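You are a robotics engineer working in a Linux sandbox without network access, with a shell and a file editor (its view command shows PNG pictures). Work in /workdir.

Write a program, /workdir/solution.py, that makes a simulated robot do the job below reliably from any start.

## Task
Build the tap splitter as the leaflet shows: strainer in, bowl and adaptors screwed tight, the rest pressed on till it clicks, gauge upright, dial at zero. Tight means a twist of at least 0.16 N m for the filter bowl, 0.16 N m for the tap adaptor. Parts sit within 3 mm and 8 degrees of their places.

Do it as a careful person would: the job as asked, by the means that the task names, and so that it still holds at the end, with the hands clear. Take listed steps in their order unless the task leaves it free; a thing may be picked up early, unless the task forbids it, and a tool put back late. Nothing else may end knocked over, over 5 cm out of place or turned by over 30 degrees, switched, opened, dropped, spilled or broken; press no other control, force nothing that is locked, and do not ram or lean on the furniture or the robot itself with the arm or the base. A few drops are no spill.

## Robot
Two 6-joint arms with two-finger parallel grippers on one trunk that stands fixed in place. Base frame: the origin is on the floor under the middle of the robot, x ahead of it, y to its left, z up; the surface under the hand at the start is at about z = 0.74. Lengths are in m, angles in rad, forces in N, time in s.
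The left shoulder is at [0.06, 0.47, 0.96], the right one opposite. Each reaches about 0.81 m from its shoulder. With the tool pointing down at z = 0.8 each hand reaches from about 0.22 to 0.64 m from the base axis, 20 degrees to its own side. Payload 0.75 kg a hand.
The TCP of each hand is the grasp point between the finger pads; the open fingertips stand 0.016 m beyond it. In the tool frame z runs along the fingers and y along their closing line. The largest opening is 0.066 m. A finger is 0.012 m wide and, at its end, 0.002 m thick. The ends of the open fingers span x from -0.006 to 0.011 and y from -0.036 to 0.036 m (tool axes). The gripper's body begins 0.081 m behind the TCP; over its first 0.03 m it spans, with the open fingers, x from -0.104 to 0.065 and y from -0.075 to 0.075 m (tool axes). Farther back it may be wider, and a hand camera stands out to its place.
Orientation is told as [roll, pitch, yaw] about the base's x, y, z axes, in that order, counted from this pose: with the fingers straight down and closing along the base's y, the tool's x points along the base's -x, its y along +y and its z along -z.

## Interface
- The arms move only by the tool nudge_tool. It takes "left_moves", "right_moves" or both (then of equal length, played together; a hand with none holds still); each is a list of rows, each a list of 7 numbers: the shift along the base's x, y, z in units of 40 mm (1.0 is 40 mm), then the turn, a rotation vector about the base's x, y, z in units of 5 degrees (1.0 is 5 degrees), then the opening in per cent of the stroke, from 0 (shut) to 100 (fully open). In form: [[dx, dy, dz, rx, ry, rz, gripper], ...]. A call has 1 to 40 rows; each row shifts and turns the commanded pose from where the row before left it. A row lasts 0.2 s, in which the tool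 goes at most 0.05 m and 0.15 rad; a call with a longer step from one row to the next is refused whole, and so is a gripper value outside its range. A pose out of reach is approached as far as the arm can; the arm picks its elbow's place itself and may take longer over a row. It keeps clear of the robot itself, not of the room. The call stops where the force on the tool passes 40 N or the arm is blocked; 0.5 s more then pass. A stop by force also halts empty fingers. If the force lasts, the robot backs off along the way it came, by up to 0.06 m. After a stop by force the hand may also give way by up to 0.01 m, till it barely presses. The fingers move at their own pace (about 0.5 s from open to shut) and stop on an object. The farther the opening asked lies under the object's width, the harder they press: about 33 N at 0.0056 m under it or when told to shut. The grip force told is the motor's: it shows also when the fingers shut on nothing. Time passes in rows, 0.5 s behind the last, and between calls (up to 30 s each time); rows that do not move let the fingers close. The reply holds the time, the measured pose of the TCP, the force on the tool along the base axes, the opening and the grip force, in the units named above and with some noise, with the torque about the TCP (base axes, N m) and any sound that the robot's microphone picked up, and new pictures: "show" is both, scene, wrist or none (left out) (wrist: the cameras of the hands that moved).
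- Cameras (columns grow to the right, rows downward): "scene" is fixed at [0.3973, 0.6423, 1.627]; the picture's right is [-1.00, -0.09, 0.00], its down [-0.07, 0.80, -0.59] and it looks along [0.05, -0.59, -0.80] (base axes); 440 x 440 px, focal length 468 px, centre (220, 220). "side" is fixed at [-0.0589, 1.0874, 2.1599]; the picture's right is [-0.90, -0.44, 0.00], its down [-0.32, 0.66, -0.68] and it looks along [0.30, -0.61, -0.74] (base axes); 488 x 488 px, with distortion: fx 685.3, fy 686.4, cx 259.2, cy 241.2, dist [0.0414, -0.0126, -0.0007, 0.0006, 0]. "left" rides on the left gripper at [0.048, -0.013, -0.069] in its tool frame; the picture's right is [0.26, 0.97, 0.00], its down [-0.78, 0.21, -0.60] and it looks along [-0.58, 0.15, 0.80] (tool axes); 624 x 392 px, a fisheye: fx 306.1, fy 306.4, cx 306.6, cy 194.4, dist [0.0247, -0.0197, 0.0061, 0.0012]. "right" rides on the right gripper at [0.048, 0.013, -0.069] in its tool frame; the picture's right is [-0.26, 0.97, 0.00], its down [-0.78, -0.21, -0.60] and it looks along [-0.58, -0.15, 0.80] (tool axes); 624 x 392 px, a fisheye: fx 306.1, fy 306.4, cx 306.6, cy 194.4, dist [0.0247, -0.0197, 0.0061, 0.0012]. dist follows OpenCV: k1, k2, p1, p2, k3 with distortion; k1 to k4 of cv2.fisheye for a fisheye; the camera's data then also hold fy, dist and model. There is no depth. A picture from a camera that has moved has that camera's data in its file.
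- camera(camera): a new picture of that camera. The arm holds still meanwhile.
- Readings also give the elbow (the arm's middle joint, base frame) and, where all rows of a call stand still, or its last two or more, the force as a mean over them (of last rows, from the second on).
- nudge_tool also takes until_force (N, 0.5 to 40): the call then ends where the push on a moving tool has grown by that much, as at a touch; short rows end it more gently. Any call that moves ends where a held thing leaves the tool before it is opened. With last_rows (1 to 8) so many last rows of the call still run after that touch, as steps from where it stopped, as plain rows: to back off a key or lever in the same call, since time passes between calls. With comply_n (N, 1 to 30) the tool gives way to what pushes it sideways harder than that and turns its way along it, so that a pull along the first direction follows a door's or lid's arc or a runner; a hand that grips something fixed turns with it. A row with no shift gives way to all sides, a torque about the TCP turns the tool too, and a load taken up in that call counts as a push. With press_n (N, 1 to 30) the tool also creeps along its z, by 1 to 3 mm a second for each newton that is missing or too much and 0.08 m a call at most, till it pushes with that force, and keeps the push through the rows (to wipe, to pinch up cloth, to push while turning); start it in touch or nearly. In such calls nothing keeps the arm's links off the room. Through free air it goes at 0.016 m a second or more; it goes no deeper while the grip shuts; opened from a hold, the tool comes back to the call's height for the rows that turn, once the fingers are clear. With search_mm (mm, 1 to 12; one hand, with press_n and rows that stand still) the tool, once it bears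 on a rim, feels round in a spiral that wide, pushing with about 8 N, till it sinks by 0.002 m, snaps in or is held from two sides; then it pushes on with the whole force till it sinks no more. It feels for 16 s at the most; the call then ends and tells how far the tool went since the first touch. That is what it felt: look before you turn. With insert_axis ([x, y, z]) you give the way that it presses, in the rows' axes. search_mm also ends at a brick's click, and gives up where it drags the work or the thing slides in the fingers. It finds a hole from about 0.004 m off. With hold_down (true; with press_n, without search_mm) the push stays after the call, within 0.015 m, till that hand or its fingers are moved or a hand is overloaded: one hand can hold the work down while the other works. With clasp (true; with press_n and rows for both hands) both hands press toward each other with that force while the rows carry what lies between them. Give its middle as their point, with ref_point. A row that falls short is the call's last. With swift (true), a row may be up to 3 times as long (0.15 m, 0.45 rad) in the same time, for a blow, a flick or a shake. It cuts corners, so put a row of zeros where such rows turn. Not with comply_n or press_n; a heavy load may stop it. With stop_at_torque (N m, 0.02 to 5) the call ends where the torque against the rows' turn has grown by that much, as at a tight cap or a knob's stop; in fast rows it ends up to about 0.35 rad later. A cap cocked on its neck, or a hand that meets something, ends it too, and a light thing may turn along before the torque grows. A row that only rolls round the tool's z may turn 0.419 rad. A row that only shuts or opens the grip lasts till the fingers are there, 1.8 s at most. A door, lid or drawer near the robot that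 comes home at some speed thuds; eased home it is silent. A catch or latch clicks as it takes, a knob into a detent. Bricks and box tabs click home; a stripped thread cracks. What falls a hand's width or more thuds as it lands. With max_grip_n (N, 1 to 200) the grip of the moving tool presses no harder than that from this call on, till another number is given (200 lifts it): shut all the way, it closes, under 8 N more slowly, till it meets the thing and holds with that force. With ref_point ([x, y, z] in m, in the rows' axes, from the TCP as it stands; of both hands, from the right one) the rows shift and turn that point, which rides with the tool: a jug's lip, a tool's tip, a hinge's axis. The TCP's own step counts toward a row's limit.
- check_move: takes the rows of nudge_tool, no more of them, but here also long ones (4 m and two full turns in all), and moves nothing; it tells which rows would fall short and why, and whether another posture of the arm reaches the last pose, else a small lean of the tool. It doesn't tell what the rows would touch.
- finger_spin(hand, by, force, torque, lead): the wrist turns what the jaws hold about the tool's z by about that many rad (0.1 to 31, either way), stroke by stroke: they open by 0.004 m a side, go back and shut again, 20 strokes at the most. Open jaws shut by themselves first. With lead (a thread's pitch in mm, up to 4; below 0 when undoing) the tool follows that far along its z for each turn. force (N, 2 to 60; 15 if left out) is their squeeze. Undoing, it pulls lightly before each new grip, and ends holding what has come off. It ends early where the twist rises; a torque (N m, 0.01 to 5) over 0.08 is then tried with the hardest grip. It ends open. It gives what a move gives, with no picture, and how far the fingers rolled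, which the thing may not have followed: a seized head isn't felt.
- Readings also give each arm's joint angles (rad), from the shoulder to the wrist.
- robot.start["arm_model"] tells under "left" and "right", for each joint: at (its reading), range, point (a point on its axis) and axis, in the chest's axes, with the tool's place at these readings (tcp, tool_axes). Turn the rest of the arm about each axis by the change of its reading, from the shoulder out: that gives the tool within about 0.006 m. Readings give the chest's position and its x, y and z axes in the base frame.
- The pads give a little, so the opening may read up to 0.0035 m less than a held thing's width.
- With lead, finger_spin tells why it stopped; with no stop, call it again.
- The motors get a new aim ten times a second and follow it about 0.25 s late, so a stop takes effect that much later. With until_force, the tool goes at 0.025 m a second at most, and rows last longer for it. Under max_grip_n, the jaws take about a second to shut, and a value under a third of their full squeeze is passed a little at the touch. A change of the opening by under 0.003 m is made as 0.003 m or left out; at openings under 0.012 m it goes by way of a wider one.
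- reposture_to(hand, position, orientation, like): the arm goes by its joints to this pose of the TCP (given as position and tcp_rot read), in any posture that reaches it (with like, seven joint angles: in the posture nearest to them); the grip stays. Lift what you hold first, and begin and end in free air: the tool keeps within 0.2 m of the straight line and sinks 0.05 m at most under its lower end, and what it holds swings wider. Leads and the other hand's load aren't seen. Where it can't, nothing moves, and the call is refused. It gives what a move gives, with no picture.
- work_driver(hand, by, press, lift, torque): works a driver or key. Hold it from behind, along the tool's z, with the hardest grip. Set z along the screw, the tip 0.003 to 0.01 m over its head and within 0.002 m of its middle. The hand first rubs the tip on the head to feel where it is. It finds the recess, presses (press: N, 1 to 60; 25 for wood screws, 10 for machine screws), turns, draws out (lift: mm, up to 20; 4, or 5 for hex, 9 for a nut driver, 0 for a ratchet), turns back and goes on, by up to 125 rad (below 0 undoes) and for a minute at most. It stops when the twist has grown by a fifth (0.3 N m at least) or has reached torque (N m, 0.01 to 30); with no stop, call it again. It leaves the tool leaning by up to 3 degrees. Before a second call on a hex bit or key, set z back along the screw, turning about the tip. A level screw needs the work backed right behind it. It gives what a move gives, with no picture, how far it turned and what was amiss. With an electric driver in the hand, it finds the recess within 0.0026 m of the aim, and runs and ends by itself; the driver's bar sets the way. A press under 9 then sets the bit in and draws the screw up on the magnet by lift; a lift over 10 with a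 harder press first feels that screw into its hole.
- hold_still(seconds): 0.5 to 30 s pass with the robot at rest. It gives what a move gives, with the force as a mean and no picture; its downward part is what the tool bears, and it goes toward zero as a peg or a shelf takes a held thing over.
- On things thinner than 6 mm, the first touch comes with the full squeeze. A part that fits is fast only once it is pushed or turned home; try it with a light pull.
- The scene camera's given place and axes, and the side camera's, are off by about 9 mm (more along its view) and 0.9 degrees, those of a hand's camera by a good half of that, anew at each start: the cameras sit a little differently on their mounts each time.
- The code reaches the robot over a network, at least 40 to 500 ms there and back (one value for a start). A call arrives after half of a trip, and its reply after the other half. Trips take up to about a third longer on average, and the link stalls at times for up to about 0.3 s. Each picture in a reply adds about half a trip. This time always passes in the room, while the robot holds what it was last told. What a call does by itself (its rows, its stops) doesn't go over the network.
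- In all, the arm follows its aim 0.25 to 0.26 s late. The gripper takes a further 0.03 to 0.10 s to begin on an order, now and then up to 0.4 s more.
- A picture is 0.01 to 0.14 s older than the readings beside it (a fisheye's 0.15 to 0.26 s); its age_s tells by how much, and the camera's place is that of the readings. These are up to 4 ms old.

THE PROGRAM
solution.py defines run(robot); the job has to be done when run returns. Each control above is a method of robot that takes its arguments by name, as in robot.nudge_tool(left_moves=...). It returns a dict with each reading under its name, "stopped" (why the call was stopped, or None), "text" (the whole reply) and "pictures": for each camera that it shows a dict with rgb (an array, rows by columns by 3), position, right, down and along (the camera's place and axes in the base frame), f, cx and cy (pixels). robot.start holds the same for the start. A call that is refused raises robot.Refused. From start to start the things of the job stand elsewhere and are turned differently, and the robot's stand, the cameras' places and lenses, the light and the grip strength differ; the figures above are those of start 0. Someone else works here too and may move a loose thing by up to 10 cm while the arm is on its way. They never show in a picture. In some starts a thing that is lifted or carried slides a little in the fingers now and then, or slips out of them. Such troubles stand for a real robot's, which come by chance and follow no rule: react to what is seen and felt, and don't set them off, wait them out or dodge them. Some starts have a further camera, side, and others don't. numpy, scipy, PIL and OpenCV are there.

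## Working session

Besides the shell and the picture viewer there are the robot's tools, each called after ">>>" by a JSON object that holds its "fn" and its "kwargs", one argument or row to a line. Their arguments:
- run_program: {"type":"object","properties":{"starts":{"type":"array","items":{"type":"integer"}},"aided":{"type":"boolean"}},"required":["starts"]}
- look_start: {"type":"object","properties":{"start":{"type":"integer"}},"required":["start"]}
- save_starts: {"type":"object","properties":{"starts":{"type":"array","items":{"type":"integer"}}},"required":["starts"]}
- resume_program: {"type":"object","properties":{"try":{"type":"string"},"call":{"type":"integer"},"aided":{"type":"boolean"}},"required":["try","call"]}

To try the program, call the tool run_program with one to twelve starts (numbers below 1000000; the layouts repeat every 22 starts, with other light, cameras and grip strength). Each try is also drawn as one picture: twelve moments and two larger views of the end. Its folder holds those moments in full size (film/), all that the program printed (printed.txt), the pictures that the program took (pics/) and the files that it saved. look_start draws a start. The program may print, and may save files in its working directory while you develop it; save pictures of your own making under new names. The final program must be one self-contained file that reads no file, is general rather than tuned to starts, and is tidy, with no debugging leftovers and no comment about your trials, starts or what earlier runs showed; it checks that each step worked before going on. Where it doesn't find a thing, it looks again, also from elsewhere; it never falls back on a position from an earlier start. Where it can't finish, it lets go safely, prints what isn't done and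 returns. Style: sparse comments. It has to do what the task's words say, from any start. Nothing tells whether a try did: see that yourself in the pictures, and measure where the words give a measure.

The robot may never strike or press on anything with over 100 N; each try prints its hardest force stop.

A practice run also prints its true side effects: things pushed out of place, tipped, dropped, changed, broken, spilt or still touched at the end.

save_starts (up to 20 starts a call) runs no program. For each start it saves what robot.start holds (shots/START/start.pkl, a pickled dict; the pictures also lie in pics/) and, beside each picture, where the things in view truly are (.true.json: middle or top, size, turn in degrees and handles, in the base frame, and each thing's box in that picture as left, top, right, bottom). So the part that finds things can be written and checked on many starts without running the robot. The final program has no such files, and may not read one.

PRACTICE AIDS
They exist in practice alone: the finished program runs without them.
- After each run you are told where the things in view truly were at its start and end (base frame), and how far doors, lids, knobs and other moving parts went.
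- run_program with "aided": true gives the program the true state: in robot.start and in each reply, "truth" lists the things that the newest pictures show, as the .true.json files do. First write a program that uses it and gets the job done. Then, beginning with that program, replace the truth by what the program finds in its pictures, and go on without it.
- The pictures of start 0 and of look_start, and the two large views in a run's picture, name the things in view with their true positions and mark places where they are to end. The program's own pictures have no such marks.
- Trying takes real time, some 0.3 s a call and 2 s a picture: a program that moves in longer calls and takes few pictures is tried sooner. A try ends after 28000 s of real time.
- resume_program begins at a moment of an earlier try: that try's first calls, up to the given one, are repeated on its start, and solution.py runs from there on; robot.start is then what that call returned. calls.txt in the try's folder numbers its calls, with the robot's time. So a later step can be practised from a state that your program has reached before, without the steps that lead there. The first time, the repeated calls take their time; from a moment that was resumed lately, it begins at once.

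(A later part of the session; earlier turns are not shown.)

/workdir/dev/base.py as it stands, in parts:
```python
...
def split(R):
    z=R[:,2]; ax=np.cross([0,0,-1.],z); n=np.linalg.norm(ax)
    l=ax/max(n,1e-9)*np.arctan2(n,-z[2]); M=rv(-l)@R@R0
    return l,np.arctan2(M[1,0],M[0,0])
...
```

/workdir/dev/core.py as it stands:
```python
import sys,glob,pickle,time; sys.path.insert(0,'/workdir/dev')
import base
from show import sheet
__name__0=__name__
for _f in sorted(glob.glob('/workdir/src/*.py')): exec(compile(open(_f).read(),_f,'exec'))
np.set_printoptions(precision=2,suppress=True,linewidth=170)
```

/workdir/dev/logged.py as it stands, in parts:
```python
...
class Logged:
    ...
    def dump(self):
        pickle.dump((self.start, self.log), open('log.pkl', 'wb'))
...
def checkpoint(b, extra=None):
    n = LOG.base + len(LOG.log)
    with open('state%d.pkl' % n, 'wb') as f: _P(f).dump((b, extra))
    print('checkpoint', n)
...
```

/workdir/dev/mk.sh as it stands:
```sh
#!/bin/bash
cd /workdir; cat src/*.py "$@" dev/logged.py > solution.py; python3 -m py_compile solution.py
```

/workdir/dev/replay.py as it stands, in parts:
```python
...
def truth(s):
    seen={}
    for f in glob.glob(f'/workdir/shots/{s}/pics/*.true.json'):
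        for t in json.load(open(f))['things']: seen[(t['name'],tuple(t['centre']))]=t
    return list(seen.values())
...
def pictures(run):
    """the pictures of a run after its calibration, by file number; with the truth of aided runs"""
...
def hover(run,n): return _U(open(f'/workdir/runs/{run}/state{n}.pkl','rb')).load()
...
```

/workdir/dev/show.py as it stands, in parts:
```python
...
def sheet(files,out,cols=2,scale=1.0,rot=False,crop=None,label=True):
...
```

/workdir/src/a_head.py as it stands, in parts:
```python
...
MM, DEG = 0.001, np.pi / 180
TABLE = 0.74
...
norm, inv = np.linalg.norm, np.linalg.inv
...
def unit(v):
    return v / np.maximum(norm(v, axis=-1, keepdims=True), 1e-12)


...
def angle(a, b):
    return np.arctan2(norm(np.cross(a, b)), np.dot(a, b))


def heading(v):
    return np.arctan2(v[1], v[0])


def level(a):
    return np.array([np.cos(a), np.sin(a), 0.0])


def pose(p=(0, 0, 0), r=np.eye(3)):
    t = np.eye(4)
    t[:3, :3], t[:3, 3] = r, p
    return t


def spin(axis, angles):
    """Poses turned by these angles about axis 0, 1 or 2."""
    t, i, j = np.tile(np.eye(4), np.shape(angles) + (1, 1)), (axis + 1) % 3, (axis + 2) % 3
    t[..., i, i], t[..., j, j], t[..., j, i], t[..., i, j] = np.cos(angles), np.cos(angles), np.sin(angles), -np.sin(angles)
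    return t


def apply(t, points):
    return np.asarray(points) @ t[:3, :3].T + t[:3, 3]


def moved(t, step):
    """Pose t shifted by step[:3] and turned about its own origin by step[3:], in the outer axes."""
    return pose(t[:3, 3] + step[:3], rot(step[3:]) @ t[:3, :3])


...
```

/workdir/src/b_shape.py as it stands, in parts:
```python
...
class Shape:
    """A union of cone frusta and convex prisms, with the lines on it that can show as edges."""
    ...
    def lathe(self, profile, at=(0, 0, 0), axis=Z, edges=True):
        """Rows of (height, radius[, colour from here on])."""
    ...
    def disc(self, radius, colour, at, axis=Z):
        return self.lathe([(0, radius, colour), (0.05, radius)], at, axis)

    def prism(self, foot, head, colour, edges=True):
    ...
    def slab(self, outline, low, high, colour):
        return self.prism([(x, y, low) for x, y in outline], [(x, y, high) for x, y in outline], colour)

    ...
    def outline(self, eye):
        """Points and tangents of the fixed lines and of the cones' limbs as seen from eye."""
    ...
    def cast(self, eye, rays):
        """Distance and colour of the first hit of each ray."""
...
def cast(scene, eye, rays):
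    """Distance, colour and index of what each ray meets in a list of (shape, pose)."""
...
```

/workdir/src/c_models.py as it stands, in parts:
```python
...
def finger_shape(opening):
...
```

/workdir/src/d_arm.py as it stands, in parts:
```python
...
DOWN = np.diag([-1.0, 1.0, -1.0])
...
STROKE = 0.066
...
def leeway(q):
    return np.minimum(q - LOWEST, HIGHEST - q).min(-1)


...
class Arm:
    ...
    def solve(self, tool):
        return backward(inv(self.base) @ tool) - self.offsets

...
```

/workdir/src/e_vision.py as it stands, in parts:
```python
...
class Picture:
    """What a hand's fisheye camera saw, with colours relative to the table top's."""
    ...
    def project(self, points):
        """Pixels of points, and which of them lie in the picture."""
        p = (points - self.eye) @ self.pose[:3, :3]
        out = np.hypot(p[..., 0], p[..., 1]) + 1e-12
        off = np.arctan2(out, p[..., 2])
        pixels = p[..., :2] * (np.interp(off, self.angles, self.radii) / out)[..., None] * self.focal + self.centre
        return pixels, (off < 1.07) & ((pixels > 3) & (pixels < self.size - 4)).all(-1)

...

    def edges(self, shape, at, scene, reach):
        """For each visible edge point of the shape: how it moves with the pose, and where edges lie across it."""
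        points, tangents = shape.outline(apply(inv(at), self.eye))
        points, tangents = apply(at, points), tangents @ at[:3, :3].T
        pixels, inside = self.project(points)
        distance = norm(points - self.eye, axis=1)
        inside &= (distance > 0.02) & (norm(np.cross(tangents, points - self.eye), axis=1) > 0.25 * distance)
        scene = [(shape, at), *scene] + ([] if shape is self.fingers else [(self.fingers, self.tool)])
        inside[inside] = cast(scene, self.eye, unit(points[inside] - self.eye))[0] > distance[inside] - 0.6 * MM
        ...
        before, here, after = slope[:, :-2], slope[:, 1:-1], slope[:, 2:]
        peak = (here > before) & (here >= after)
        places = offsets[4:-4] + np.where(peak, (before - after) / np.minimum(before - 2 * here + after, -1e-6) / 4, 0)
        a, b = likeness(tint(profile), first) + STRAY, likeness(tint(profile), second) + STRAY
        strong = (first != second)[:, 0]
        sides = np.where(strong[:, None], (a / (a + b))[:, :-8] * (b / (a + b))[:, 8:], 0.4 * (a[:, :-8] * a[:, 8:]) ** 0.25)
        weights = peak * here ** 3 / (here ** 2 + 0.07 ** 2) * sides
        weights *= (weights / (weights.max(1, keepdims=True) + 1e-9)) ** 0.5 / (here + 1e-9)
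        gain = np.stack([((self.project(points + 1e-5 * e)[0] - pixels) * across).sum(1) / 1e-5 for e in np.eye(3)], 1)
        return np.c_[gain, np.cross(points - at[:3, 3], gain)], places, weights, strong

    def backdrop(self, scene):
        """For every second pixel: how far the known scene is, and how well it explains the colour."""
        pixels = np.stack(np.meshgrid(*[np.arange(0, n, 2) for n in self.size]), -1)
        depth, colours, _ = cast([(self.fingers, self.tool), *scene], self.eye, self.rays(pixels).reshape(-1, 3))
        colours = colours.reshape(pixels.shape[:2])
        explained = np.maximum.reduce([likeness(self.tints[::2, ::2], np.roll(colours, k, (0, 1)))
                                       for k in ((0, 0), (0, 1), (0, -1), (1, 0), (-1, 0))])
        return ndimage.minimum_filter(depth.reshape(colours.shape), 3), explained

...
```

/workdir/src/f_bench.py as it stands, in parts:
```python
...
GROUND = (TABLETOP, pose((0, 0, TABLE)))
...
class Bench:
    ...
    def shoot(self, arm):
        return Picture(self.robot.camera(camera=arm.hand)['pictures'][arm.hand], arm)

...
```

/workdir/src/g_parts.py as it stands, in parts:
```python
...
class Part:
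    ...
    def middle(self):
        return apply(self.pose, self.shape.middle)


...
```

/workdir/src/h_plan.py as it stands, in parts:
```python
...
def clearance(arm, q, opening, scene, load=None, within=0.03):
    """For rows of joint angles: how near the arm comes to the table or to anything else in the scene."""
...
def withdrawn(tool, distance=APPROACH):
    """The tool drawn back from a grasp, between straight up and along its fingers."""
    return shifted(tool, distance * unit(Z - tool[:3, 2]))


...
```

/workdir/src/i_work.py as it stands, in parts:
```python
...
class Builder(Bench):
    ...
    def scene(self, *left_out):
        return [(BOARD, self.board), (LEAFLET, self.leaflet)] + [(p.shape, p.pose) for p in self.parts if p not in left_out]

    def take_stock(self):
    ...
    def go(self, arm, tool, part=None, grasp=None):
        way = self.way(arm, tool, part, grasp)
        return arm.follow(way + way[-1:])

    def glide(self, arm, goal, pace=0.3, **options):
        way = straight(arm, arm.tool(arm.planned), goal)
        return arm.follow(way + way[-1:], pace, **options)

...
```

```bash
cd /workdir; cat > dev/x10.py <<'E'
def run(robot):
    b = Builder(robot)
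    b.take_stock()
    checkpoint(b)
    rng = np.random.default_rng(1)
    fingers, notes = finger_shape(STROKE), []
    for arm in b.arms:
        arm.grip = 100
        done = set()
        for i, part in sorted(enumerate(b.parts), key=lambda p: norm(p[1].middle - arm.shoulder[:3, 3])):
            if part.kind in done or part.middle[1] * arm.side < 0: continue
            done.add(part.kind)
            n = 1500
            R = spin(2, rng.uniform(-np.pi, np.pi, n)) @ spin(1, rng.uniform(-60, 60, n) * DEG) @ spin(0, rng.uniform(-25, 25, n) * DEG) @ pose(r=DOWN)
            R[:, :3, 3] = part.middle - np.einsum('nij,nj->ni', R[:, :3, :3], np.c_[rng.uniform(0, .025, n), rng.uniform(-.008, .008, n), rng.uniform(.005, .04, n)])
            q = arm.solve(R)
            ok = np.flatnonzero((leeway(q) > .05) & (q[:, 2] > .7) & (leeway(arm.solve(np.array([withdrawn(r) for r in R]))) > .02))[:400]
            if not len(ok): continue
            ok = ok[clearance(arm, q[ok], STROKE, b.scene()) > .011]
            if len(ok) < 6: continue
            eyes = (R[ok] @ arm.mount)[:, :3, 3] - part.middle
            chosen = [int(np.argmin(eyes[:, 2]))]
            for _ in range(4):
                chosen.append(int(np.argmax(np.min([norm(unit(eyes) - unit(eyes[c]), axis=1) for c in chosen], 0) - 3 * norm(eyes, axis=1))))
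            for c in sorted(chosen, key=lambda c: q[ok[c], 5]):
                tool = R[ok[c]]
                b.go(arm, withdrawn(tool))
                b.glide(arm, tool, .5)
                b.shoot(arm)
                notes.append((i, LOG.base + len(LOG.log)))
                b.glide(arm, withdrawn(tool), .7)
    checkpoint(b, notes)
E
dev/mk.sh dev/xlib.py dev/x10.py
```

```text
(no output)
```

>>> {"fn": "run_program", "kwargs": {
  "starts": [0,10,5,19],
  "aided": true
}}

```text
start 0: the program ran to its end; ended at 484 s after 221 calls; force stops 0; side effects: none; picture: runs/026_start0/film.png
truly, at the start (base frame, m): mesh strainer middle [0.278, 0.171, 0.765], turned -138.0 degrees; filter bowl middle [0.509, 0.266, 0.762], turned 129.0 degrees; tap adaptor middle [0.399, -0.141, 0.754], turned 8.0 degrees; tap adaptor middle [0.619, -0.219, 0.754], turned -152.0 degrees; tap adaptor middle [0.412, -0.459, 0.754], turned -61.0 degrees; valve handle middle [0.65, 0.376, 0.75], turned -132.0 degrees; valve handle middle [0.407, 0.236, 0.75], turned -118.0 degrees; valve handle middle [0.469, 0.337, 0.75], turned -176.0 degrees; timer dial middle [0.586, 0.262, 0.749], turned -3.0 degrees; pressure gauge middle [0.583, 0.342, 0.755], turned -9.0 degrees; hose connector middle [0.544, -0.466, 0.754], turned 16.0 degrees; sprinkler head middle [0.6, -0.343, 0.764], turned -8.0 degrees; spray nozzle middle [0.388, -0.311, 0.754], turned 97.0 degrees
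truly, at the end (base frame, m): mesh strainer middle [0.278, 0.171, 0.765], turned -138.0 degrees; filter bowl middle [0.509, 0.266, 0.762], turned 129.0 degrees; tap adaptor middle [0.399, -0.141, 0.754], turned 8.0 degrees; tap adaptor middle [0.619, -0.219, 0.754], turned -152.0 degrees; tap adaptor middle [0.412, -0.459, 0.754], turned -61.0 degrees; valve handle middle [0.65, 0.376, 0.75], turned -132.0 degrees; valve handle middle [0.407, 0.236, 0.75], turned -118.0 degrees; valve handle middle [0.469, 0.337, 0.75], turned -176.0 degrees; timer dial middle [0.586, 0.262, 0.749], turned -3.0 degrees; pressure gauge middle [0.583, 0.342, 0.755], turned -9.0 degrees; hose connector middle [0.544, -0.466, 0.754], turned 16.0 degrees; sprinkler head middle [0.6, -0.343, 0.764], turned -8.0 degrees; spray nozzle middle [0.388, -0.311, 0.754], turned 97.0 degrees; empty splitter box middle [0.895, -0.44, 0.81], turned -95.0 degrees
checkpoint 36
checkpoint 221
cpu 26

start 10: the program ran to its end; ended at 523 s after 221 calls; force stops 0; side effects: none; picture: runs/026_start10/film.png
truly, at the start (base frame, m): mesh strainer middle [0.371, 0.326, 0.765], turned 91.0 degrees; filter bowl middle [0.336, 0.397, 0.762], turned -111.0 degrees; tap adaptor middle [0.337, -0.17, 0.754], turned 171.0 degrees; tap adaptor middle [0.562, -0.313, 0.754], turned -56.0 degrees; tap adaptor middle [0.71, -0.359, 0.754], turned -149.0 degrees; valve handle middle [0.354, 0.277, 0.75], turned 144.0 degrees; valve handle middle [0.756, 0.313, 0.75], turned 78.0 degrees; valve handle middle [0.441, 0.534, 0.75], turned -90.0 degrees; timer dial middle [0.69, 0.4, 0.749], turned 148.0 degrees; pressure gauge middle [0.704, 0.517, 0.755], turned 35.0 degrees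; hose connector middle [0.634, -0.257, 0.754], turned -132.0 degrees; sprinkler head middle [0.43, -0.336, 0.764], turned -167.0 degrees; spray nozzle middle [0.433, -0.444, 0.754], turned -88.0 degrees
truly, at the end (base frame, m): mesh strainer middle [0.371, 0.326, 0.765], turned 91.0 degrees; filter bowl middle [0.336, 0.397, 0.762], turned -111.0 degrees; tap adaptor middle [0.337, -0.17, 0.754], turned 171.0 degrees; tap adaptor middle [0.562, -0.313, 0.754], turned -56.0 degrees; tap adaptor middle [0.71, -0.359, 0.754], turned -149.0 degrees; valve handle middle [0.354, 0.277, 0.75], turned 144.0 degrees; valve handle middle [0.756, 0.313, 0.75], turned 78.0 degrees; valve handle middle [0.441, 0.534, 0.75], turned -90.0 degrees; timer dial middle [0.69, 0.4, 0.749], turned 148.0 degrees; pressure gauge middle [0.704, 0.517, 0.755], turned 35.0 degrees; hose connector middle [0.634, -0.257, 0.754], turned -132.0 degrees; sprinkler head middle [0.43, -0.336, 0.764], turned -167.0 degrees; spray nozzle middle [0.433, -0.444, 0.754], turned -88.0 degrees; empty splitter box middle [0.895, -0.39, 0.81], turned -95.0 degrees; leaflet middle [0.748, 0.041, 0.873], turned -82.0 degrees
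checkpoint 36
checkpoint 221
cpu 25

start 5: the program ran to its end; ended at 497 s after 221 calls; force stops 0; side effects: none; picture: runs/026_start5/film.png
truly, at the start (base frame, m): mesh strainer middle [0.537, 0.207, 0.765], turned -50.0 degrees; filter bowl middle [0.521, 0.347, 0.762], turned -68.0 degrees; tap adaptor middle [0.481, -0.275, 0.754], turned 171.0 degrees; tap adaptor middle [0.563, -0.358, 0.754], turned 14.0 degrees; tap adaptor middle [0.322, -0.358, 0.754], turned 35.0 degrees; valve handle middle [0.74, 0.332, 0.75], turned 85.0 degrees; valve handle middle [0.329, 0.254, 0.75], turned 101.0 degrees; valve handle middle [0.394, 0.14, 0.75], turned -149.0 degrees; timer dial middle [0.596, 0.235, 0.749], turned 24.0 degrees; pressure gauge middle [0.519, 0.433, 0.755], turned 30.0 degrees; hose connector middle [0.493, -0.385, 0.754], turned 67.0 degrees; sprinkler head middle [0.651, -0.38, 0.764], turned 98.0 degrees; spray nozzle middle [0.374, -0.26, 0.754], turned -128.0 degrees; leaflet middle [0.742, -0.092, 0.873], turned -103.0 degrees
truly, at the end (base frame, m): mesh strainer middle [0.537, 0.207, 0.765], turned -50.0 degrees; filter bowl middle [0.521, 0.347, 0.762], turned -68.0 degrees; tap adaptor middle [0.481, -0.275, 0.754], turned 171.0 degrees; tap adaptor middle [0.563, -0.358, 0.754], turned 14.0 degrees; tap adaptor middle [0.322, -0.358, 0.754], turned 35.0 degrees; valve handle middle [0.74, 0.332, 0.75], turned 85.0 degrees; valve handle middle [0.329, 0.254, 0.75], turned 101.0 degrees; valve handle middle [0.394, 0.14, 0.75], turned -149.0 degrees; timer dial middle [0.596, 0.235, 0.749], turned 24.0 degrees; pressure gauge middle [0.519, 0.433, 0.755], turned 30.0 degrees; hose connector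 middle [0.493, -0.385, 0.754], turned 67.0 degrees; sprinkler head middle [0.651, -0.38, 0.764], turned 98.0 degrees; spray nozzle middle [0.374, -0.26, 0.754], turned -128.0 degrees; empty splitter box middle [0.895, -0.49, 0.81], turned -95.0 degrees; leaflet middle [0.742, -0.092, 0.873], turned -103.0 degrees; spare tape roll middle [0.515, 0.795, 0.764], turned -90.0 degrees
checkpoint 36
checkpoint 221
cpu 26

start 19: the program ran to its end; ended at 526 s after 220 calls; force stops 0; side effects: none; picture: runs/026_start19/film.png
truly, at the start (base frame, m): mesh strainer middle [0.48, 0.174, 0.765], turned -84.0 degrees; filter bowl middle [0.355, 0.171, 0.762], turned 10.0 degrees; tap adaptor middle [0.416, -0.364, 0.754], turned 33.0 degrees; tap adaptor middle [0.545, -0.408, 0.754], turned -127.0 degrees; tap adaptor middle [0.386, -0.465, 0.754], turned -43.0 degrees; valve handle middle [0.736, 0.468, 0.75], turned 61.0 degrees; valve handle middle [0.689, 0.333, 0.75], turned -177.0 degrees; valve handle middle [0.647, 0.114, 0.75], turned -74.0 degrees; timer dial middle [0.61, 0.184, 0.749], turned -17.0 degrees; pressure gauge middle [0.518, 0.276, 0.755], turned -171.0 degrees; hose connector middle [0.76, -0.438, 0.754], turned 27.0 degrees; sprinkler head middle [0.62, -0.503, 0.764], turned -96.0 degrees; spray nozzle middle [0.616, -0.298, 0.754], turned 68.0 degrees
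truly, at the end (base frame, m): mesh strainer middle [0.48, 0.174, 0.765], turned -84.0 degrees; filter bowl middle [0.355, 0.171, 0.762], turned 10.0 degrees; tap adaptor middle [0.416, -0.364, 0.754], turned 33.0 degrees; tap adaptor middle [0.545, -0.408, 0.754], turned -127.0 degrees; tap adaptor middle [0.386, -0.465, 0.754], turned -43.0 degrees; valve handle middle [0.736, 0.468, 0.75], turned 61.0 degrees; valve handle middle [0.689, 0.333, 0.75], turned -177.0 degrees; valve handle middle [0.647, 0.114, 0.75], turned -74.0 degrees; timer dial middle [0.61, 0.184, 0.749], turned -17.0 degrees; pressure gauge middle [0.518, 0.276, 0.755], turned -171.0 degrees; hose connector middle [0.76, -0.438, 0.754], turned 27.0 degrees; sprinkler head middle [0.62, -0.503, 0.764], turned -96.0 degrees; spray nozzle middle [0.616, -0.298, 0.754], turned 68.0 degrees; empty splitter box middle [0.895, -0.54, 0.81], turned -95.0 degrees; leaflet middle [0.808, -0.114, 0.873], turned -84.0 degrees; spare tape roll middle [0.515, 0.745, 0.764], turned -90.0 degrees
checkpoint 36
checkpoint 220
cpu 26
```

```bash
cd /workdir/dev; cat > d26.py <<'E'
from replay import *
def data():
    out=[]
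    for s,n in ((0,221),(10,221),(5,221),(19,220)):
        run=f'026_start{s}'; _,P=pictures(run); b,notes=hover(run,n); byc={p.call:p for p in P.values()}
        for i in sorted({i for i,_ in notes}):
            out.append((s,b,b.parts[i],[byc[c] for j,c in notes if j==i]))
    return out
def zoom(p,centre,items=(),fov=.07,n=300,gam=.7):
    z=unit(centre-p.eye); x=unit(np.cross(z,Z)); y=np.cross(z,x); g=np.linspace(-fov/2,fov/2,n); Q=centre+g[None,:,None]*x+g[:,None,None]*y
    uv=p.project(Q)[0].astype(np.float32); im=cv2.remap(p.rgb,uv,None,cv2.INTER_CUBIC)
    im=(255*np.clip(im*.75,0,1)**gam).astype(np.uint8)[:,:,::-1].copy()
    for shape,at in items:
        P=apply(at,shape.outline(apply(inv(at),p.eye))[0]); d=norm(P-p.eye,axis=1)
        ok=(d>.02)&(cast(list(items)+[(p.fingers,p.tool)],p.eye,unit(P-p.eye))[0]>d-.0006)
        D=P[ok]-p.eye; D=D/(D@z)[:,None]*norm(centre-p.eye)
        for q in (np.c_[D@x,D@y]/fov+.5)*(n-1):
            if abs(q).max()<2000: cv2.circle(im,tuple((q*16).round().astype(int)),11,(255,0,255),-1,cv2.LINE_AA,4)
    return im
if __name__=='__main__':
    D=data(); ims=[]
    for kind in sys.argv[1:]:
        for s,b,part,P in D:
            if part.kind==kind and s in (0,10):
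                ims+=[zoom(p,part.middle,fov=part.shape.radius*2.1,n=260) for p in P]
    sheet(ims,'/workdir/view/v.png',5)
E
python3 d26.py handle dial
```

```text
(no output)
```

View /workdir/view/v.png

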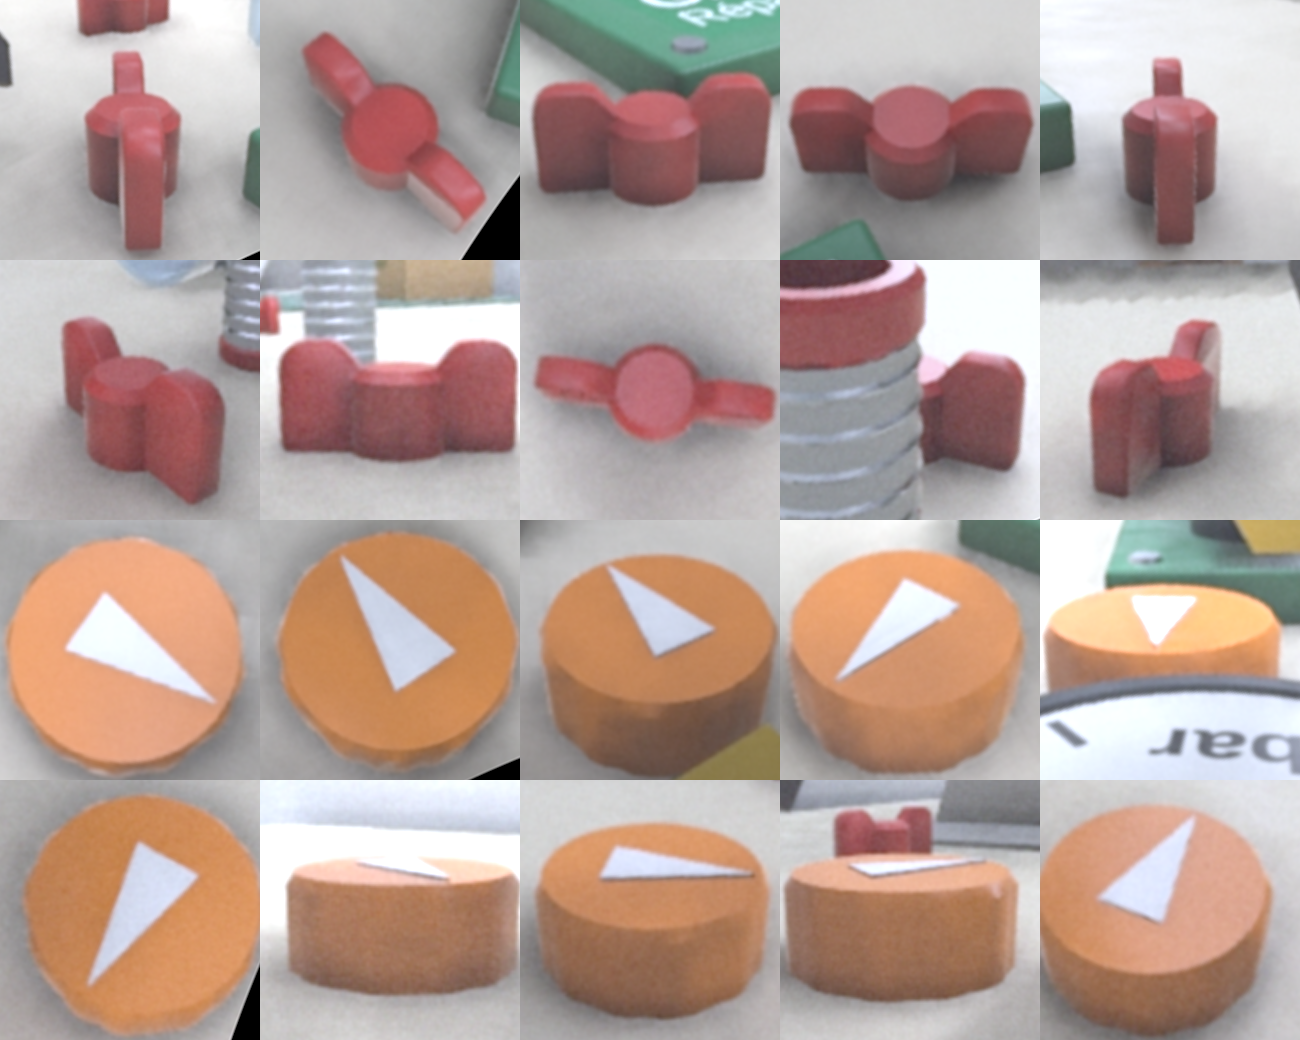

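```bash
cd /workdir/dev; cat > t23.py <<'E'
from d26 import *
D=data(); ims=[]
for kind in 'gauge adaptor connector sprinkler nozzle strainer'.split():
    L=[]
    for s,b,part,P in D:
        if part.kind==kind:
            for p in P:
                v=unit(p.eye-part.middle); ax=abs(v@part.pose[:3,2]); rays=unit(apply(part.pose,part.shape.corners)-p.eye)
                hid=(cast([(p.fingers,p.tool)]+b.scene(part),p.eye,rays)[0]<norm(p.eye-part.middle)).mean()+(~p.project(apply(part.pose,part.shape.corners))[1]).mean()
                L.append((hid,v@part.pose[:3,2],p,part))
    for want in (0,0.1,-.6,.6):
        k=min(range(len(L)),key=lambda i:L[i][0]*3+abs(L[i][1]-want)); _,_,p,part=L.pop(k)
        ims.append(zoom(p,part.middle,fov=part.shape.radius*2.1,n=230))
sheet(ims,'/workdir/view/v.png',6-2)
E
python3 t23.py
```

```text
(no output)
```

View /workdir/view/v.png

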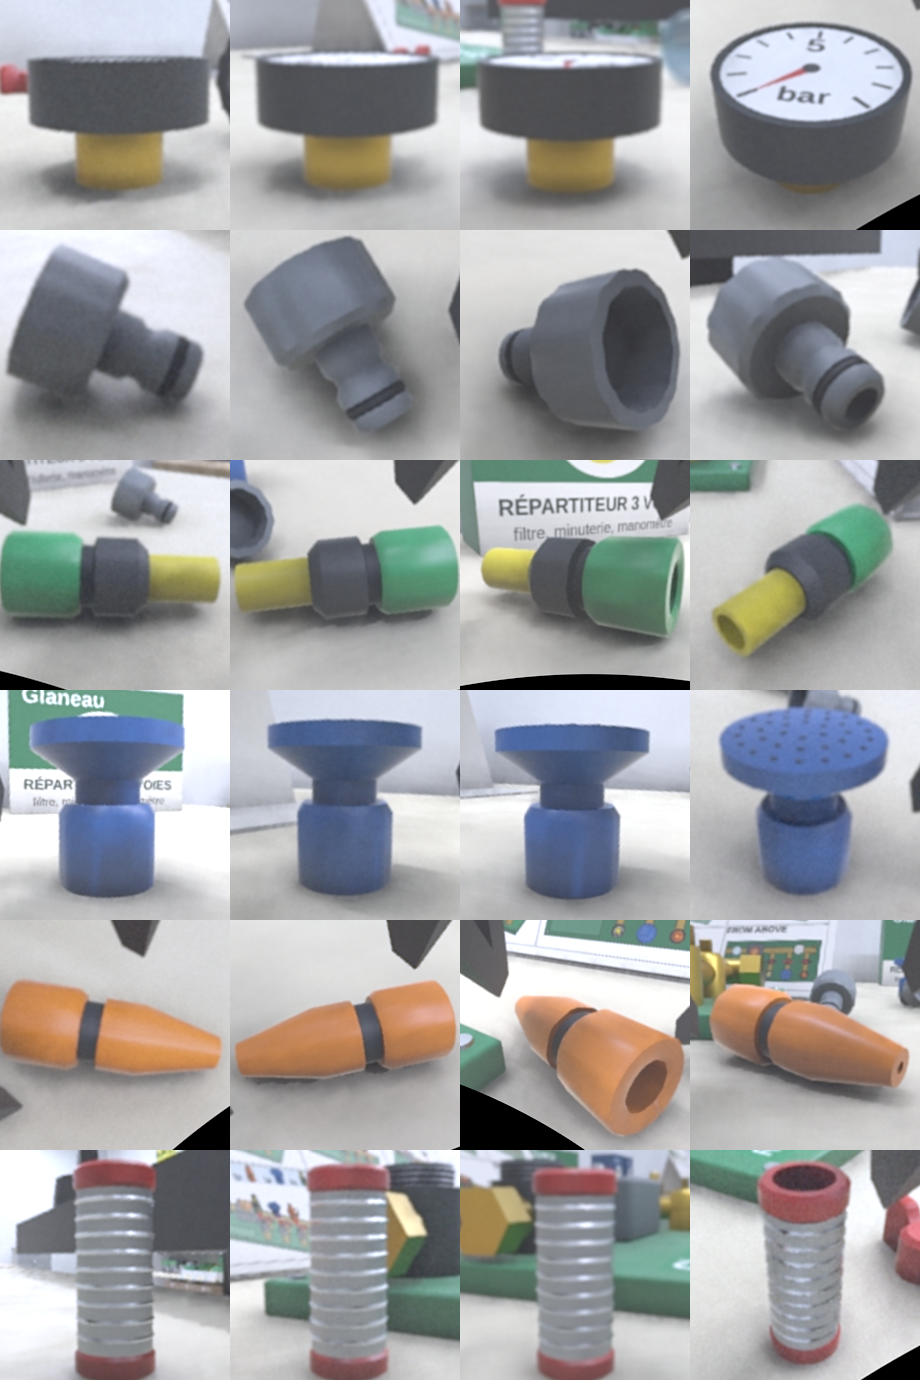

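```bash
cd /workdir/dev; cat > fit2.py <<'E'
from d26 import *
import inspect,textwrap,core
from scipy.spatial import cKDTree
src=open('/workdir/src/e_vision.py').read(); i=src.index('    def edges'); j=src.index('    def backdrop')
exec(textwrap.dedent(src[i:j]).replace("    gain = np.stack","    self.last = points\n    gain = np.stack"),core.__dict__); Picture.edges=core.edges
def prof(rows,extra=None,H=None):
    par={}
    for i,r in enumerate(rows):
        if i and rows[i-1][0]!=r[0] and r[0]!=H: par[f'z{i}']=r[0]
        if not i or rows[i-1][1]!=r[1]: par[f'r{i}']=r[1]
    def b(p,show=False):
        s=Shape(1.0); out=[]; z=0
        for i,r in enumerate(rows):
            z=H if r[0]==H else p.get(f'z{i}',z); rr=p[f'r{i}'] if f'r{i}' in p else rr; out.append((z,rr)+tuple(r[2:]))
        if show: print([tuple(round(float(x),1) for x in o[:2])+o[2:] for o in out],{k:round(float(p[k]),2) for k in (extra[1] if extra else ())})
        s.lathe(out)
        if extra: extra[0](s,p,z)
        return s.done()
    if extra: par.update(extra[1])
    return b,par
def mouth(r,top=None): return (lambda s,p,z:(s.disc(p['m'],BLACK,(0,0,0),-Z),top and s.disc(p['t'],BLACK,(0,0,z))),{'m':r,**({'t':top} if top else {})})
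def wings(s,p,z):
    for k in (-1,1):
        o=[(6,p['a']),(p['L'],p['a']),(p['L'],p['c']),(p['xd'],p['d']),(p['xe'],p['d']),(p['xf'],p['f']),(6,p['f']-4.5)]
        s.prism([(k*x,-p['w'],z) for x,z in o],[(k*x,p['w'],z) for x,z in o],RED)
def gface(s,p,z):
    s.disc(p['f'],WHITE,(0,0,z))
    for k in range(11):
        out, side = level((225 - 27 * k) * DEG)[:2], level((135 - 27 * k) * DEG)[:2]
        s.slab([out * r + side * w for r, w in ((p['a'], -0.5), (p['b'], -0.5), (p['b'], 0.5), (p['a'], 0.5))], z, z+.1, MESH)
    out, side = level(225 * DEG)[:2], level(135 * DEG)[:2]
    s.slab([out + side * 1.3, out * p['n'], out - side * 1.3], z, z+.2, RED).disc(p['h'], BLACK, (0, 0, z+.2))
P={'strainer':prof([(0,9.8,RED),(6,9.8),(6,9.3,MESH),(44.2,9.3),(44.2,9.8,RED),(50,9.8)],mouth(6.85,6.85)),
 'bowl':prof([(0,21.2,BLACK),(13.8,21.2),(13.8,19.7,GLASS),(53,19.7),(55.5,18)],mouth(17.9)),
 'handle':prof([(0,8.9,RED),(14,8.9),(16,7.3)],(wings,dict(a=1,c=17.5,d=20.5,xd=19.5,xe=13,xf=9,f=16.5,L=22,w=2.9))),
 'dial':prof([(0,20.5,ORANGE),(16,20.5),(17.7,19.5)],(lambda s,p,z:s.slab([(-p['w'],p['a']),(p['w'],p['a']),(0,p['b'])],z,z+0.5,WHITE),dict(w=6.3,a=-8.6,b=18.6))),
 'gauge':prof([(0,10.5,BRASS),(13,10.5),(13,22,BLACK),(29,22)],(gface,dict(f=20.2,a=14.5,b=18.5,n=15.6,h=1.8))),
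 'adaptor':prof([(0,16.3,GREY),(15,16.3),(17,14.5),(17,7.9),(23,7.9),(26.5,6.4),(30,7.75),(33.3,7.75,BLACK),(36.1,7.75,GREY),(38,7.75),(40.2,6.3)],mouth(13,4.5)),
 'nozzle':prof([(0,14.3,ORANGE),(8,14.9),(22.4,14.8),(25,12.8),(25,11,BLACK),(31.7,11),(31.7,12.8,ORANGE),(47.5,12.5),(73.9,5.9)],mouth(7.8)),
 'connector':prof([(0,14.2,LIME),(8,14.9),(22.4,14.8),(25,12.8),(25,11,BLACK),(29.5,11),(29.5,12),(32,13.6),(43.3,13.6),(47,10),(47,8.3,YELLOW),(71.5,8.3)],mouth(7.6)),
 'sprinkler':prof([(0,14.2,BLUE),(8,14.9),(22.4,14.8),(25,12.8),(25,9.5),(33,9.5),(42.9,23.1),(49,23.1)])}
def bundle(kind,inst,sched,psig=1.0):
    build,par=P[kind]; keys=list(par); p0=dict(par); K=len(keys)
    for reach,sig,free in sched:
        sh=build(par); shp=[build({**par,k:par[k]+1e-5}) for k in keys]; M=[]; n=K+6*len(inst)
        for a,I in enumerate(inst):
            for p in I['P']:
                at=moved(I['at'],p.dx); G,pl,w,st=p.edges(sh,at,I['scene'],reach)
                if len(G)<20: continue
                eye=apply(inv(at),p.eye); O=sh.outline(eye)[0]; ix=cKDTree(apply(at,O)).query(p.last)[1]
                dP=np.stack([(s.outline(eye)[0][ix]-O[ix])/1e-5 if len(s.outline(eye)[0])==len(O) else O[ix]*0 for s in shp],-1)
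                J=np.einsum('nk,kj,njp->np',G[:,:3],at[:3,:3],dP)
                M.append((p,np.r_[np.arange(K),K+6*a+np.arange(6),n+np.arange(6)],np.c_[J,G,G],pl,w,st)); n+=6
        x=np.zeros(n)
        pw=np.r_[np.full(K,1/psig**2 if free else 1e6),np.tile(1/np.array([.005]*3+[.02,.02,.1])**2,len(inst)),np.tile(1/np.repeat([2e-4,1.5e-3],3)**2,len(M))]
        for sg in np.geomspace(max(sig,reach/2),sig,6):
            H=np.diag(pw); g=-pw*np.r_[[(par[k]-p0[k])*free for k in keys],np.zeros(6*len(inst)),np.concatenate([m[0].dx for m in M])]; E=[];W=[]
            for p,ix,J,pl,w,st in M:
                s=J@x[ix]; r=w*np.exp(-.5*((pl-s[:,None])/sg)**2); t=r.sum(1); y=(r*pl).sum(1)/(t+1e-9); m=t/(t+.06); W.append(m[st]); E.append((y-s)[st]); m=m*np.where(st,1,.4)/sg**2/4
                H[np.ix_(ix,ix)]+=J.T@(J*m[:,None]); g[ix]+=J.T@(m*y)
            x=np.linalg.solve(H,g)
        for k,d in zip(keys,x): par[k]+=d
        for a,I in enumerate(inst): I['at']=moved(I['at'],x[K+6*a:][:6])
        for p,ix,*_ in M: p.dx=p.dx+x[ix[-6:]]
    E=np.concatenate(E);W=np.concatenate(W); print(kind,'rms',np.sqrt((W*E**2).sum()/W.sum()).round(3),'met',W.mean().round(2))
    return build(par,True)
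if __name__=='__main__':
  D=data(); ims=[]; OUT={}
  for kind in sys.argv[1:] or P:
    inst=[dict(s=s,at=part.pose,P=Ps,scene=[GROUND]+b.scene(part)) for s,b,part,Ps in D if part.kind==kind]
    for I in inst:
        for p in I['P']: p.dx=np.zeros(6)
    sh=bundle(kind,inst,[(10,2,0),(6,1.5,0),(5,1.2,1),(4,1,1),(3,.8,1),(3,.7,1),(2,.6,1)])
    for I in inst:
        mid=apply(I['at'],sh.middle); t=min([t for t in truth(I['s']) if NAME.get(t['name'])==kind],key=lambda t:norm(mid-t['centre']))
        print('   ',I['s'],'err',((mid-t['centre'])*1e3).round(1),'low',round((apply(I['at'],sh.corners)[:,2].min()-TABLE)*1e3,1),'tilt',round(angle(I['at'][:3,2],Z)/DEG,1),t['tilt'],'yaw',round(heading(I['at'][:2,0])/DEG,1),t['yaw'],t['size'])
    OUT[kind]=(P[kind][1],[(I['s'],I['at'],[p.dx for p in I['P']]) for I in inst])
    for I in inst[:2]:
        for p in I['P'][:3:2]: ims.append(zoom(p,apply(I['at'],sh.middle),[(sh,moved(I['at'],p.dx))],sh.radius*2.1,250))
  pickle.dump(OUT,open('parts2.pkl','wb')); sheet(ims,'/workdir/view/v.png',6)
E
time python3 fit2.py
```

```text
strainer rms 0.498 met 0.75
[(0.0, 9.6, 8), (6.0, 9.6), (6.0, 9.5, 14), (44.2, 9.5), (44.2, 9.7, 8), (50.1, 9.7)] {'m': 6.85, 't': 6.89}
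    0 err [ 6.  -2.  -0.9] low -1.1 tilt 0.3 0 yaw 0.8 -138.0 [0.02, 0.02, 0.05]
    10 err [-3.  -2.2 -2. ] low -2.1 tilt 0.3 0 yaw -0.3 91.0 [0.02, 0.02, 0.05]
    5 err [-2.7 -0.6 -2.2] low -2.3 tilt 0.5 0 yaw -0.2 -50.0 [0.02, 0.02, 0.05]
    19 err [-0.1 -2.5 -1.9] low -2.0 tilt 0.0 0 yaw -1.3 -84.0 [0.02, 0.02, 0.05]
bowl rms 0.555 met 0.63
[(0.0, 21.8, 4), (14.0, 21.8), (14.0, 20.3, 13), (53.7, 20.3), (56.6, 17.7)] {'m': 17.88}
    0 err [ 5.8 -2.6 -2.4] low -2.4 tilt 89.6 90 yaw -141.4 129.0 [0.043, 0.043, 0.056]
    10 err [-3.1 -2.2 -2.3] low -2.5 tilt 89.3 90 yaw -20.9 -111.0 [0.043, 0.043, 0.056]
    5 err [-2.7 -1.3 -3.1] low -3.0 tilt 89.9 90 yaw 21.7 -68.0 [0.043, 0.043, 0.056]
    19 err [ 0.3 -1.9 -1.9] low -2.0 tilt 89.4 90 yaw 99.7 10.0 [0.043, 0.043, 0.056]
handle rms 0.41 met 0.85
[(0.0, 8.9, 8), (14.0, 8.9), (16.1, 7.0)] {'a': 1.0, 'c': 17.61, 'd': 20.77, 'xd': 18.98, 'xe': 11.54, 'xf': 6.91, 'f': 16.08, 'L': 21.79, 'w': 2.75}
    0 err [ 5.7 -2.6 -1.4] low -1.9 tilt 0.5 0 yaw 61.7 -118.0 [0.044, 0.018, 0.021]
    10 err [-3.7 -2.8 -1.4] low -1.9 tilt 0.4 0 yaw 143.4 144.0 [0.044, 0.018, 0.021]
    5 err [-3.  -0.6 -1.4] low -1.9 tilt 0.5 0 yaw 101.3 101.0 [0.044, 0.018, 0.021]
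    19 err [ 0.5 -4.3 -2.9] low -3.3 tilt 0.3 0 yaw 2.6 -177.0 [0.044, 0.018, 0.021]
dial rms 0.353 met 0.86
[(0.0, 20.9, 9), (15.4, 20.9), (18.3, 19.6)] {'w': 6.18, 'a': -8.13, 'b': 18.65}
    0 err [ 5.6 -3.8 -3. ] low -3.6 tilt 0.6 0 yaw -3.3 -3.0 [0.042, 0.042, 0.018]
    10 err [-2.5 -4.9 -3. ] low -3.6 tilt 0.3 0 yaw 148.3 148.0 [0.042, 0.042, 0.018]
    5 err [-2.9 -1.4 -3.6] low -4.2 tilt 0.7 0 yaw 24.4 24.0 [0.042, 0.042, 0.018]
    19 err [-0.9 -4.  -3.4] low -4.0 tilt 0.6 0 yaw -16.9 -17.0 [0.042, 0.042, 0.018]
gauge rms 0.504 met 0.81
[(0.0, 10.8, 3), (13.7, 10.8), (13.7, 22.1, 4), (28.5, 22.1)] {'f': 19.9, 'a': 14.39, 'b': 18.47, 'n': 15.49, 'h': 1.94}
    0 err [ 5.9 -3.3 -2.1] low -1.6 tilt 0.5 0 yaw -9.2 -9.0 [0.044, 0.044, 0.03]
    10 err [-1.7 -3.9 -1.9] low -1.3 tilt 0.3 0 yaw 34.9 35.0 [0.044, 0.044, 0.03]
    5 err [-2.5 -1.1 -2.7] low -2.1 tilt 0.3 0 yaw 30.3 30.0 [0.044, 0.044, 0.03]
    19 err [ 0.1 -2.6 -1.7] low -1.2 tilt 0.5 0 yaw -171.5 -171.0 [0.044, 0.044, 0.03]
adaptor rms 0.441 met 0.76
[(0.0, 16.4, 6), (16.0, 16.4), (18.0, 14.5), (18.0, 7.8), (23.6, 7.8), (27.3, 6.1), (30.0, 7.7), (33.2, 7.7, 4), (36.0, 7.7, 6), (38.5, 7.7), (40.1, 6.4)] {'m': 12.95, 't': 6.36}
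    0 err [ 5.3  0.1 -2.6] low -2.5 tilt 111.7 112 yaw 71.7 -61.0 [0.033, 0.033, 0.04]
    10 err [-5.5 -2.8 -0.7] low -0.5 tilt 111.3 112 yaw -113.1 171.0 [0.033, 0.033, 0.04]
    5 err [-2.   1.5 -1.4] low -1.4 tilt 111.8 112 yaw 125.3 35.0 [0.033, 0.033, 0.04]
    19 err [-1.8 -1.  -2. ] low -1.9 tilt 111.7 112 yaw 58.7 -43.0 [0.033, 0.033, 0.04]
nozzle rms 0.485 met 0.74
[(0.0, 14.8, 9), (8.0, 15.0), (21.8, 14.9), (24.7, 13.0), (24.7, 11.2, 4), (31.6, 11.2), (31.6, 12.9, 9), (45.4, 13.0), (73.8, 6.0)] {'m': 7.9}
    0 err [ 4.7 -0.1 -2.6] low -2.3 tilt 94.8 95 yaw -173.3 97.0 [0.03, 0.03, 0.074]
    10 err [-6.4 -2.1 -2.4] low -2.1 tilt 95.1 95 yaw 1.6 -88.0 [0.03, 0.03, 0.074]
    5 err [-2.9  0.9 -1.6] low -1.3 tilt 95.0 95 yaw -37.4 -128.0 [0.03, 0.03, 0.074]
    19 err [-2.  -1.  -2.3] low -2.1 tilt 95.0 95 yaw 157.7 68.0 [0.03, 0.03, 0.074]
connector rms 0.475 met 0.72
[(0.0, 14.6, 11), (7.2, 15.0), (22.0, 14.8), (24.8, 13.0), (24.8, 13.0, 4), (29.8, 13.0), (29.8, 13.8), (32.0, 13.8), (43.7, 13.8), (47.8, 9.9), (47.8, 8.5, 12), (71.9, 8.5)] {'m': 7.87}
    0 err [ 5.6  0.  -2.4] low -2.6 tilt 92.9 93 yaw 106.6 16.0 [0.03, 0.03, 0.072]
    10 err [-6.3 -1.9 -2. ] low -2.2 tilt 92.6 93 yaw -41.7 -132.0 [0.03, 0.03, 0.072]
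    5 err [-2.2  2.3 -1.2] low -1.3 tilt 92.8 93 yaw 157.2 67.0 [0.03, 0.03, 0.072]
    19 err [-1.1 -1.5 -2.2] low -2.4 tilt 92.9 93 yaw 116.4 27.0 [0.03, 0.03, 0.072]
sprinkler rms 0.351 met 0.83
[(0.0, 14.8, 10), (8.0, 14.8), (22.5, 14.9), (26.2, 13.0), (26.2, 9.9), (33.3, 9.9), (42.2, 23.1), (48.3, 23.1)] {}
    0 err [ 5.7  0.1 -3.5] low -3.7 tilt 0.3 0 yaw -1.0 -8.0 [0.046, 0.046, 0.049]
    10 err [-5.8 -2.6 -2.9] low -3.1 tilt 0.2 0 yaw -1.3 -167.0 [0.046, 0.046, 0.049]
    5 err [-1.7  2.6 -2.9] low -3.1 tilt 0.2 0 yaw -2.2 98.0 [0.046, 0.046, 0.049]
    19 err [-1.4 -1.3 -3.3] low -3.5 tilt 0.1 0 yaw -0.5 -96.0 [0.046, 0.046, 0.049]
real	0m18.913s
user	0m18.601s
sys	0m0.512s
```

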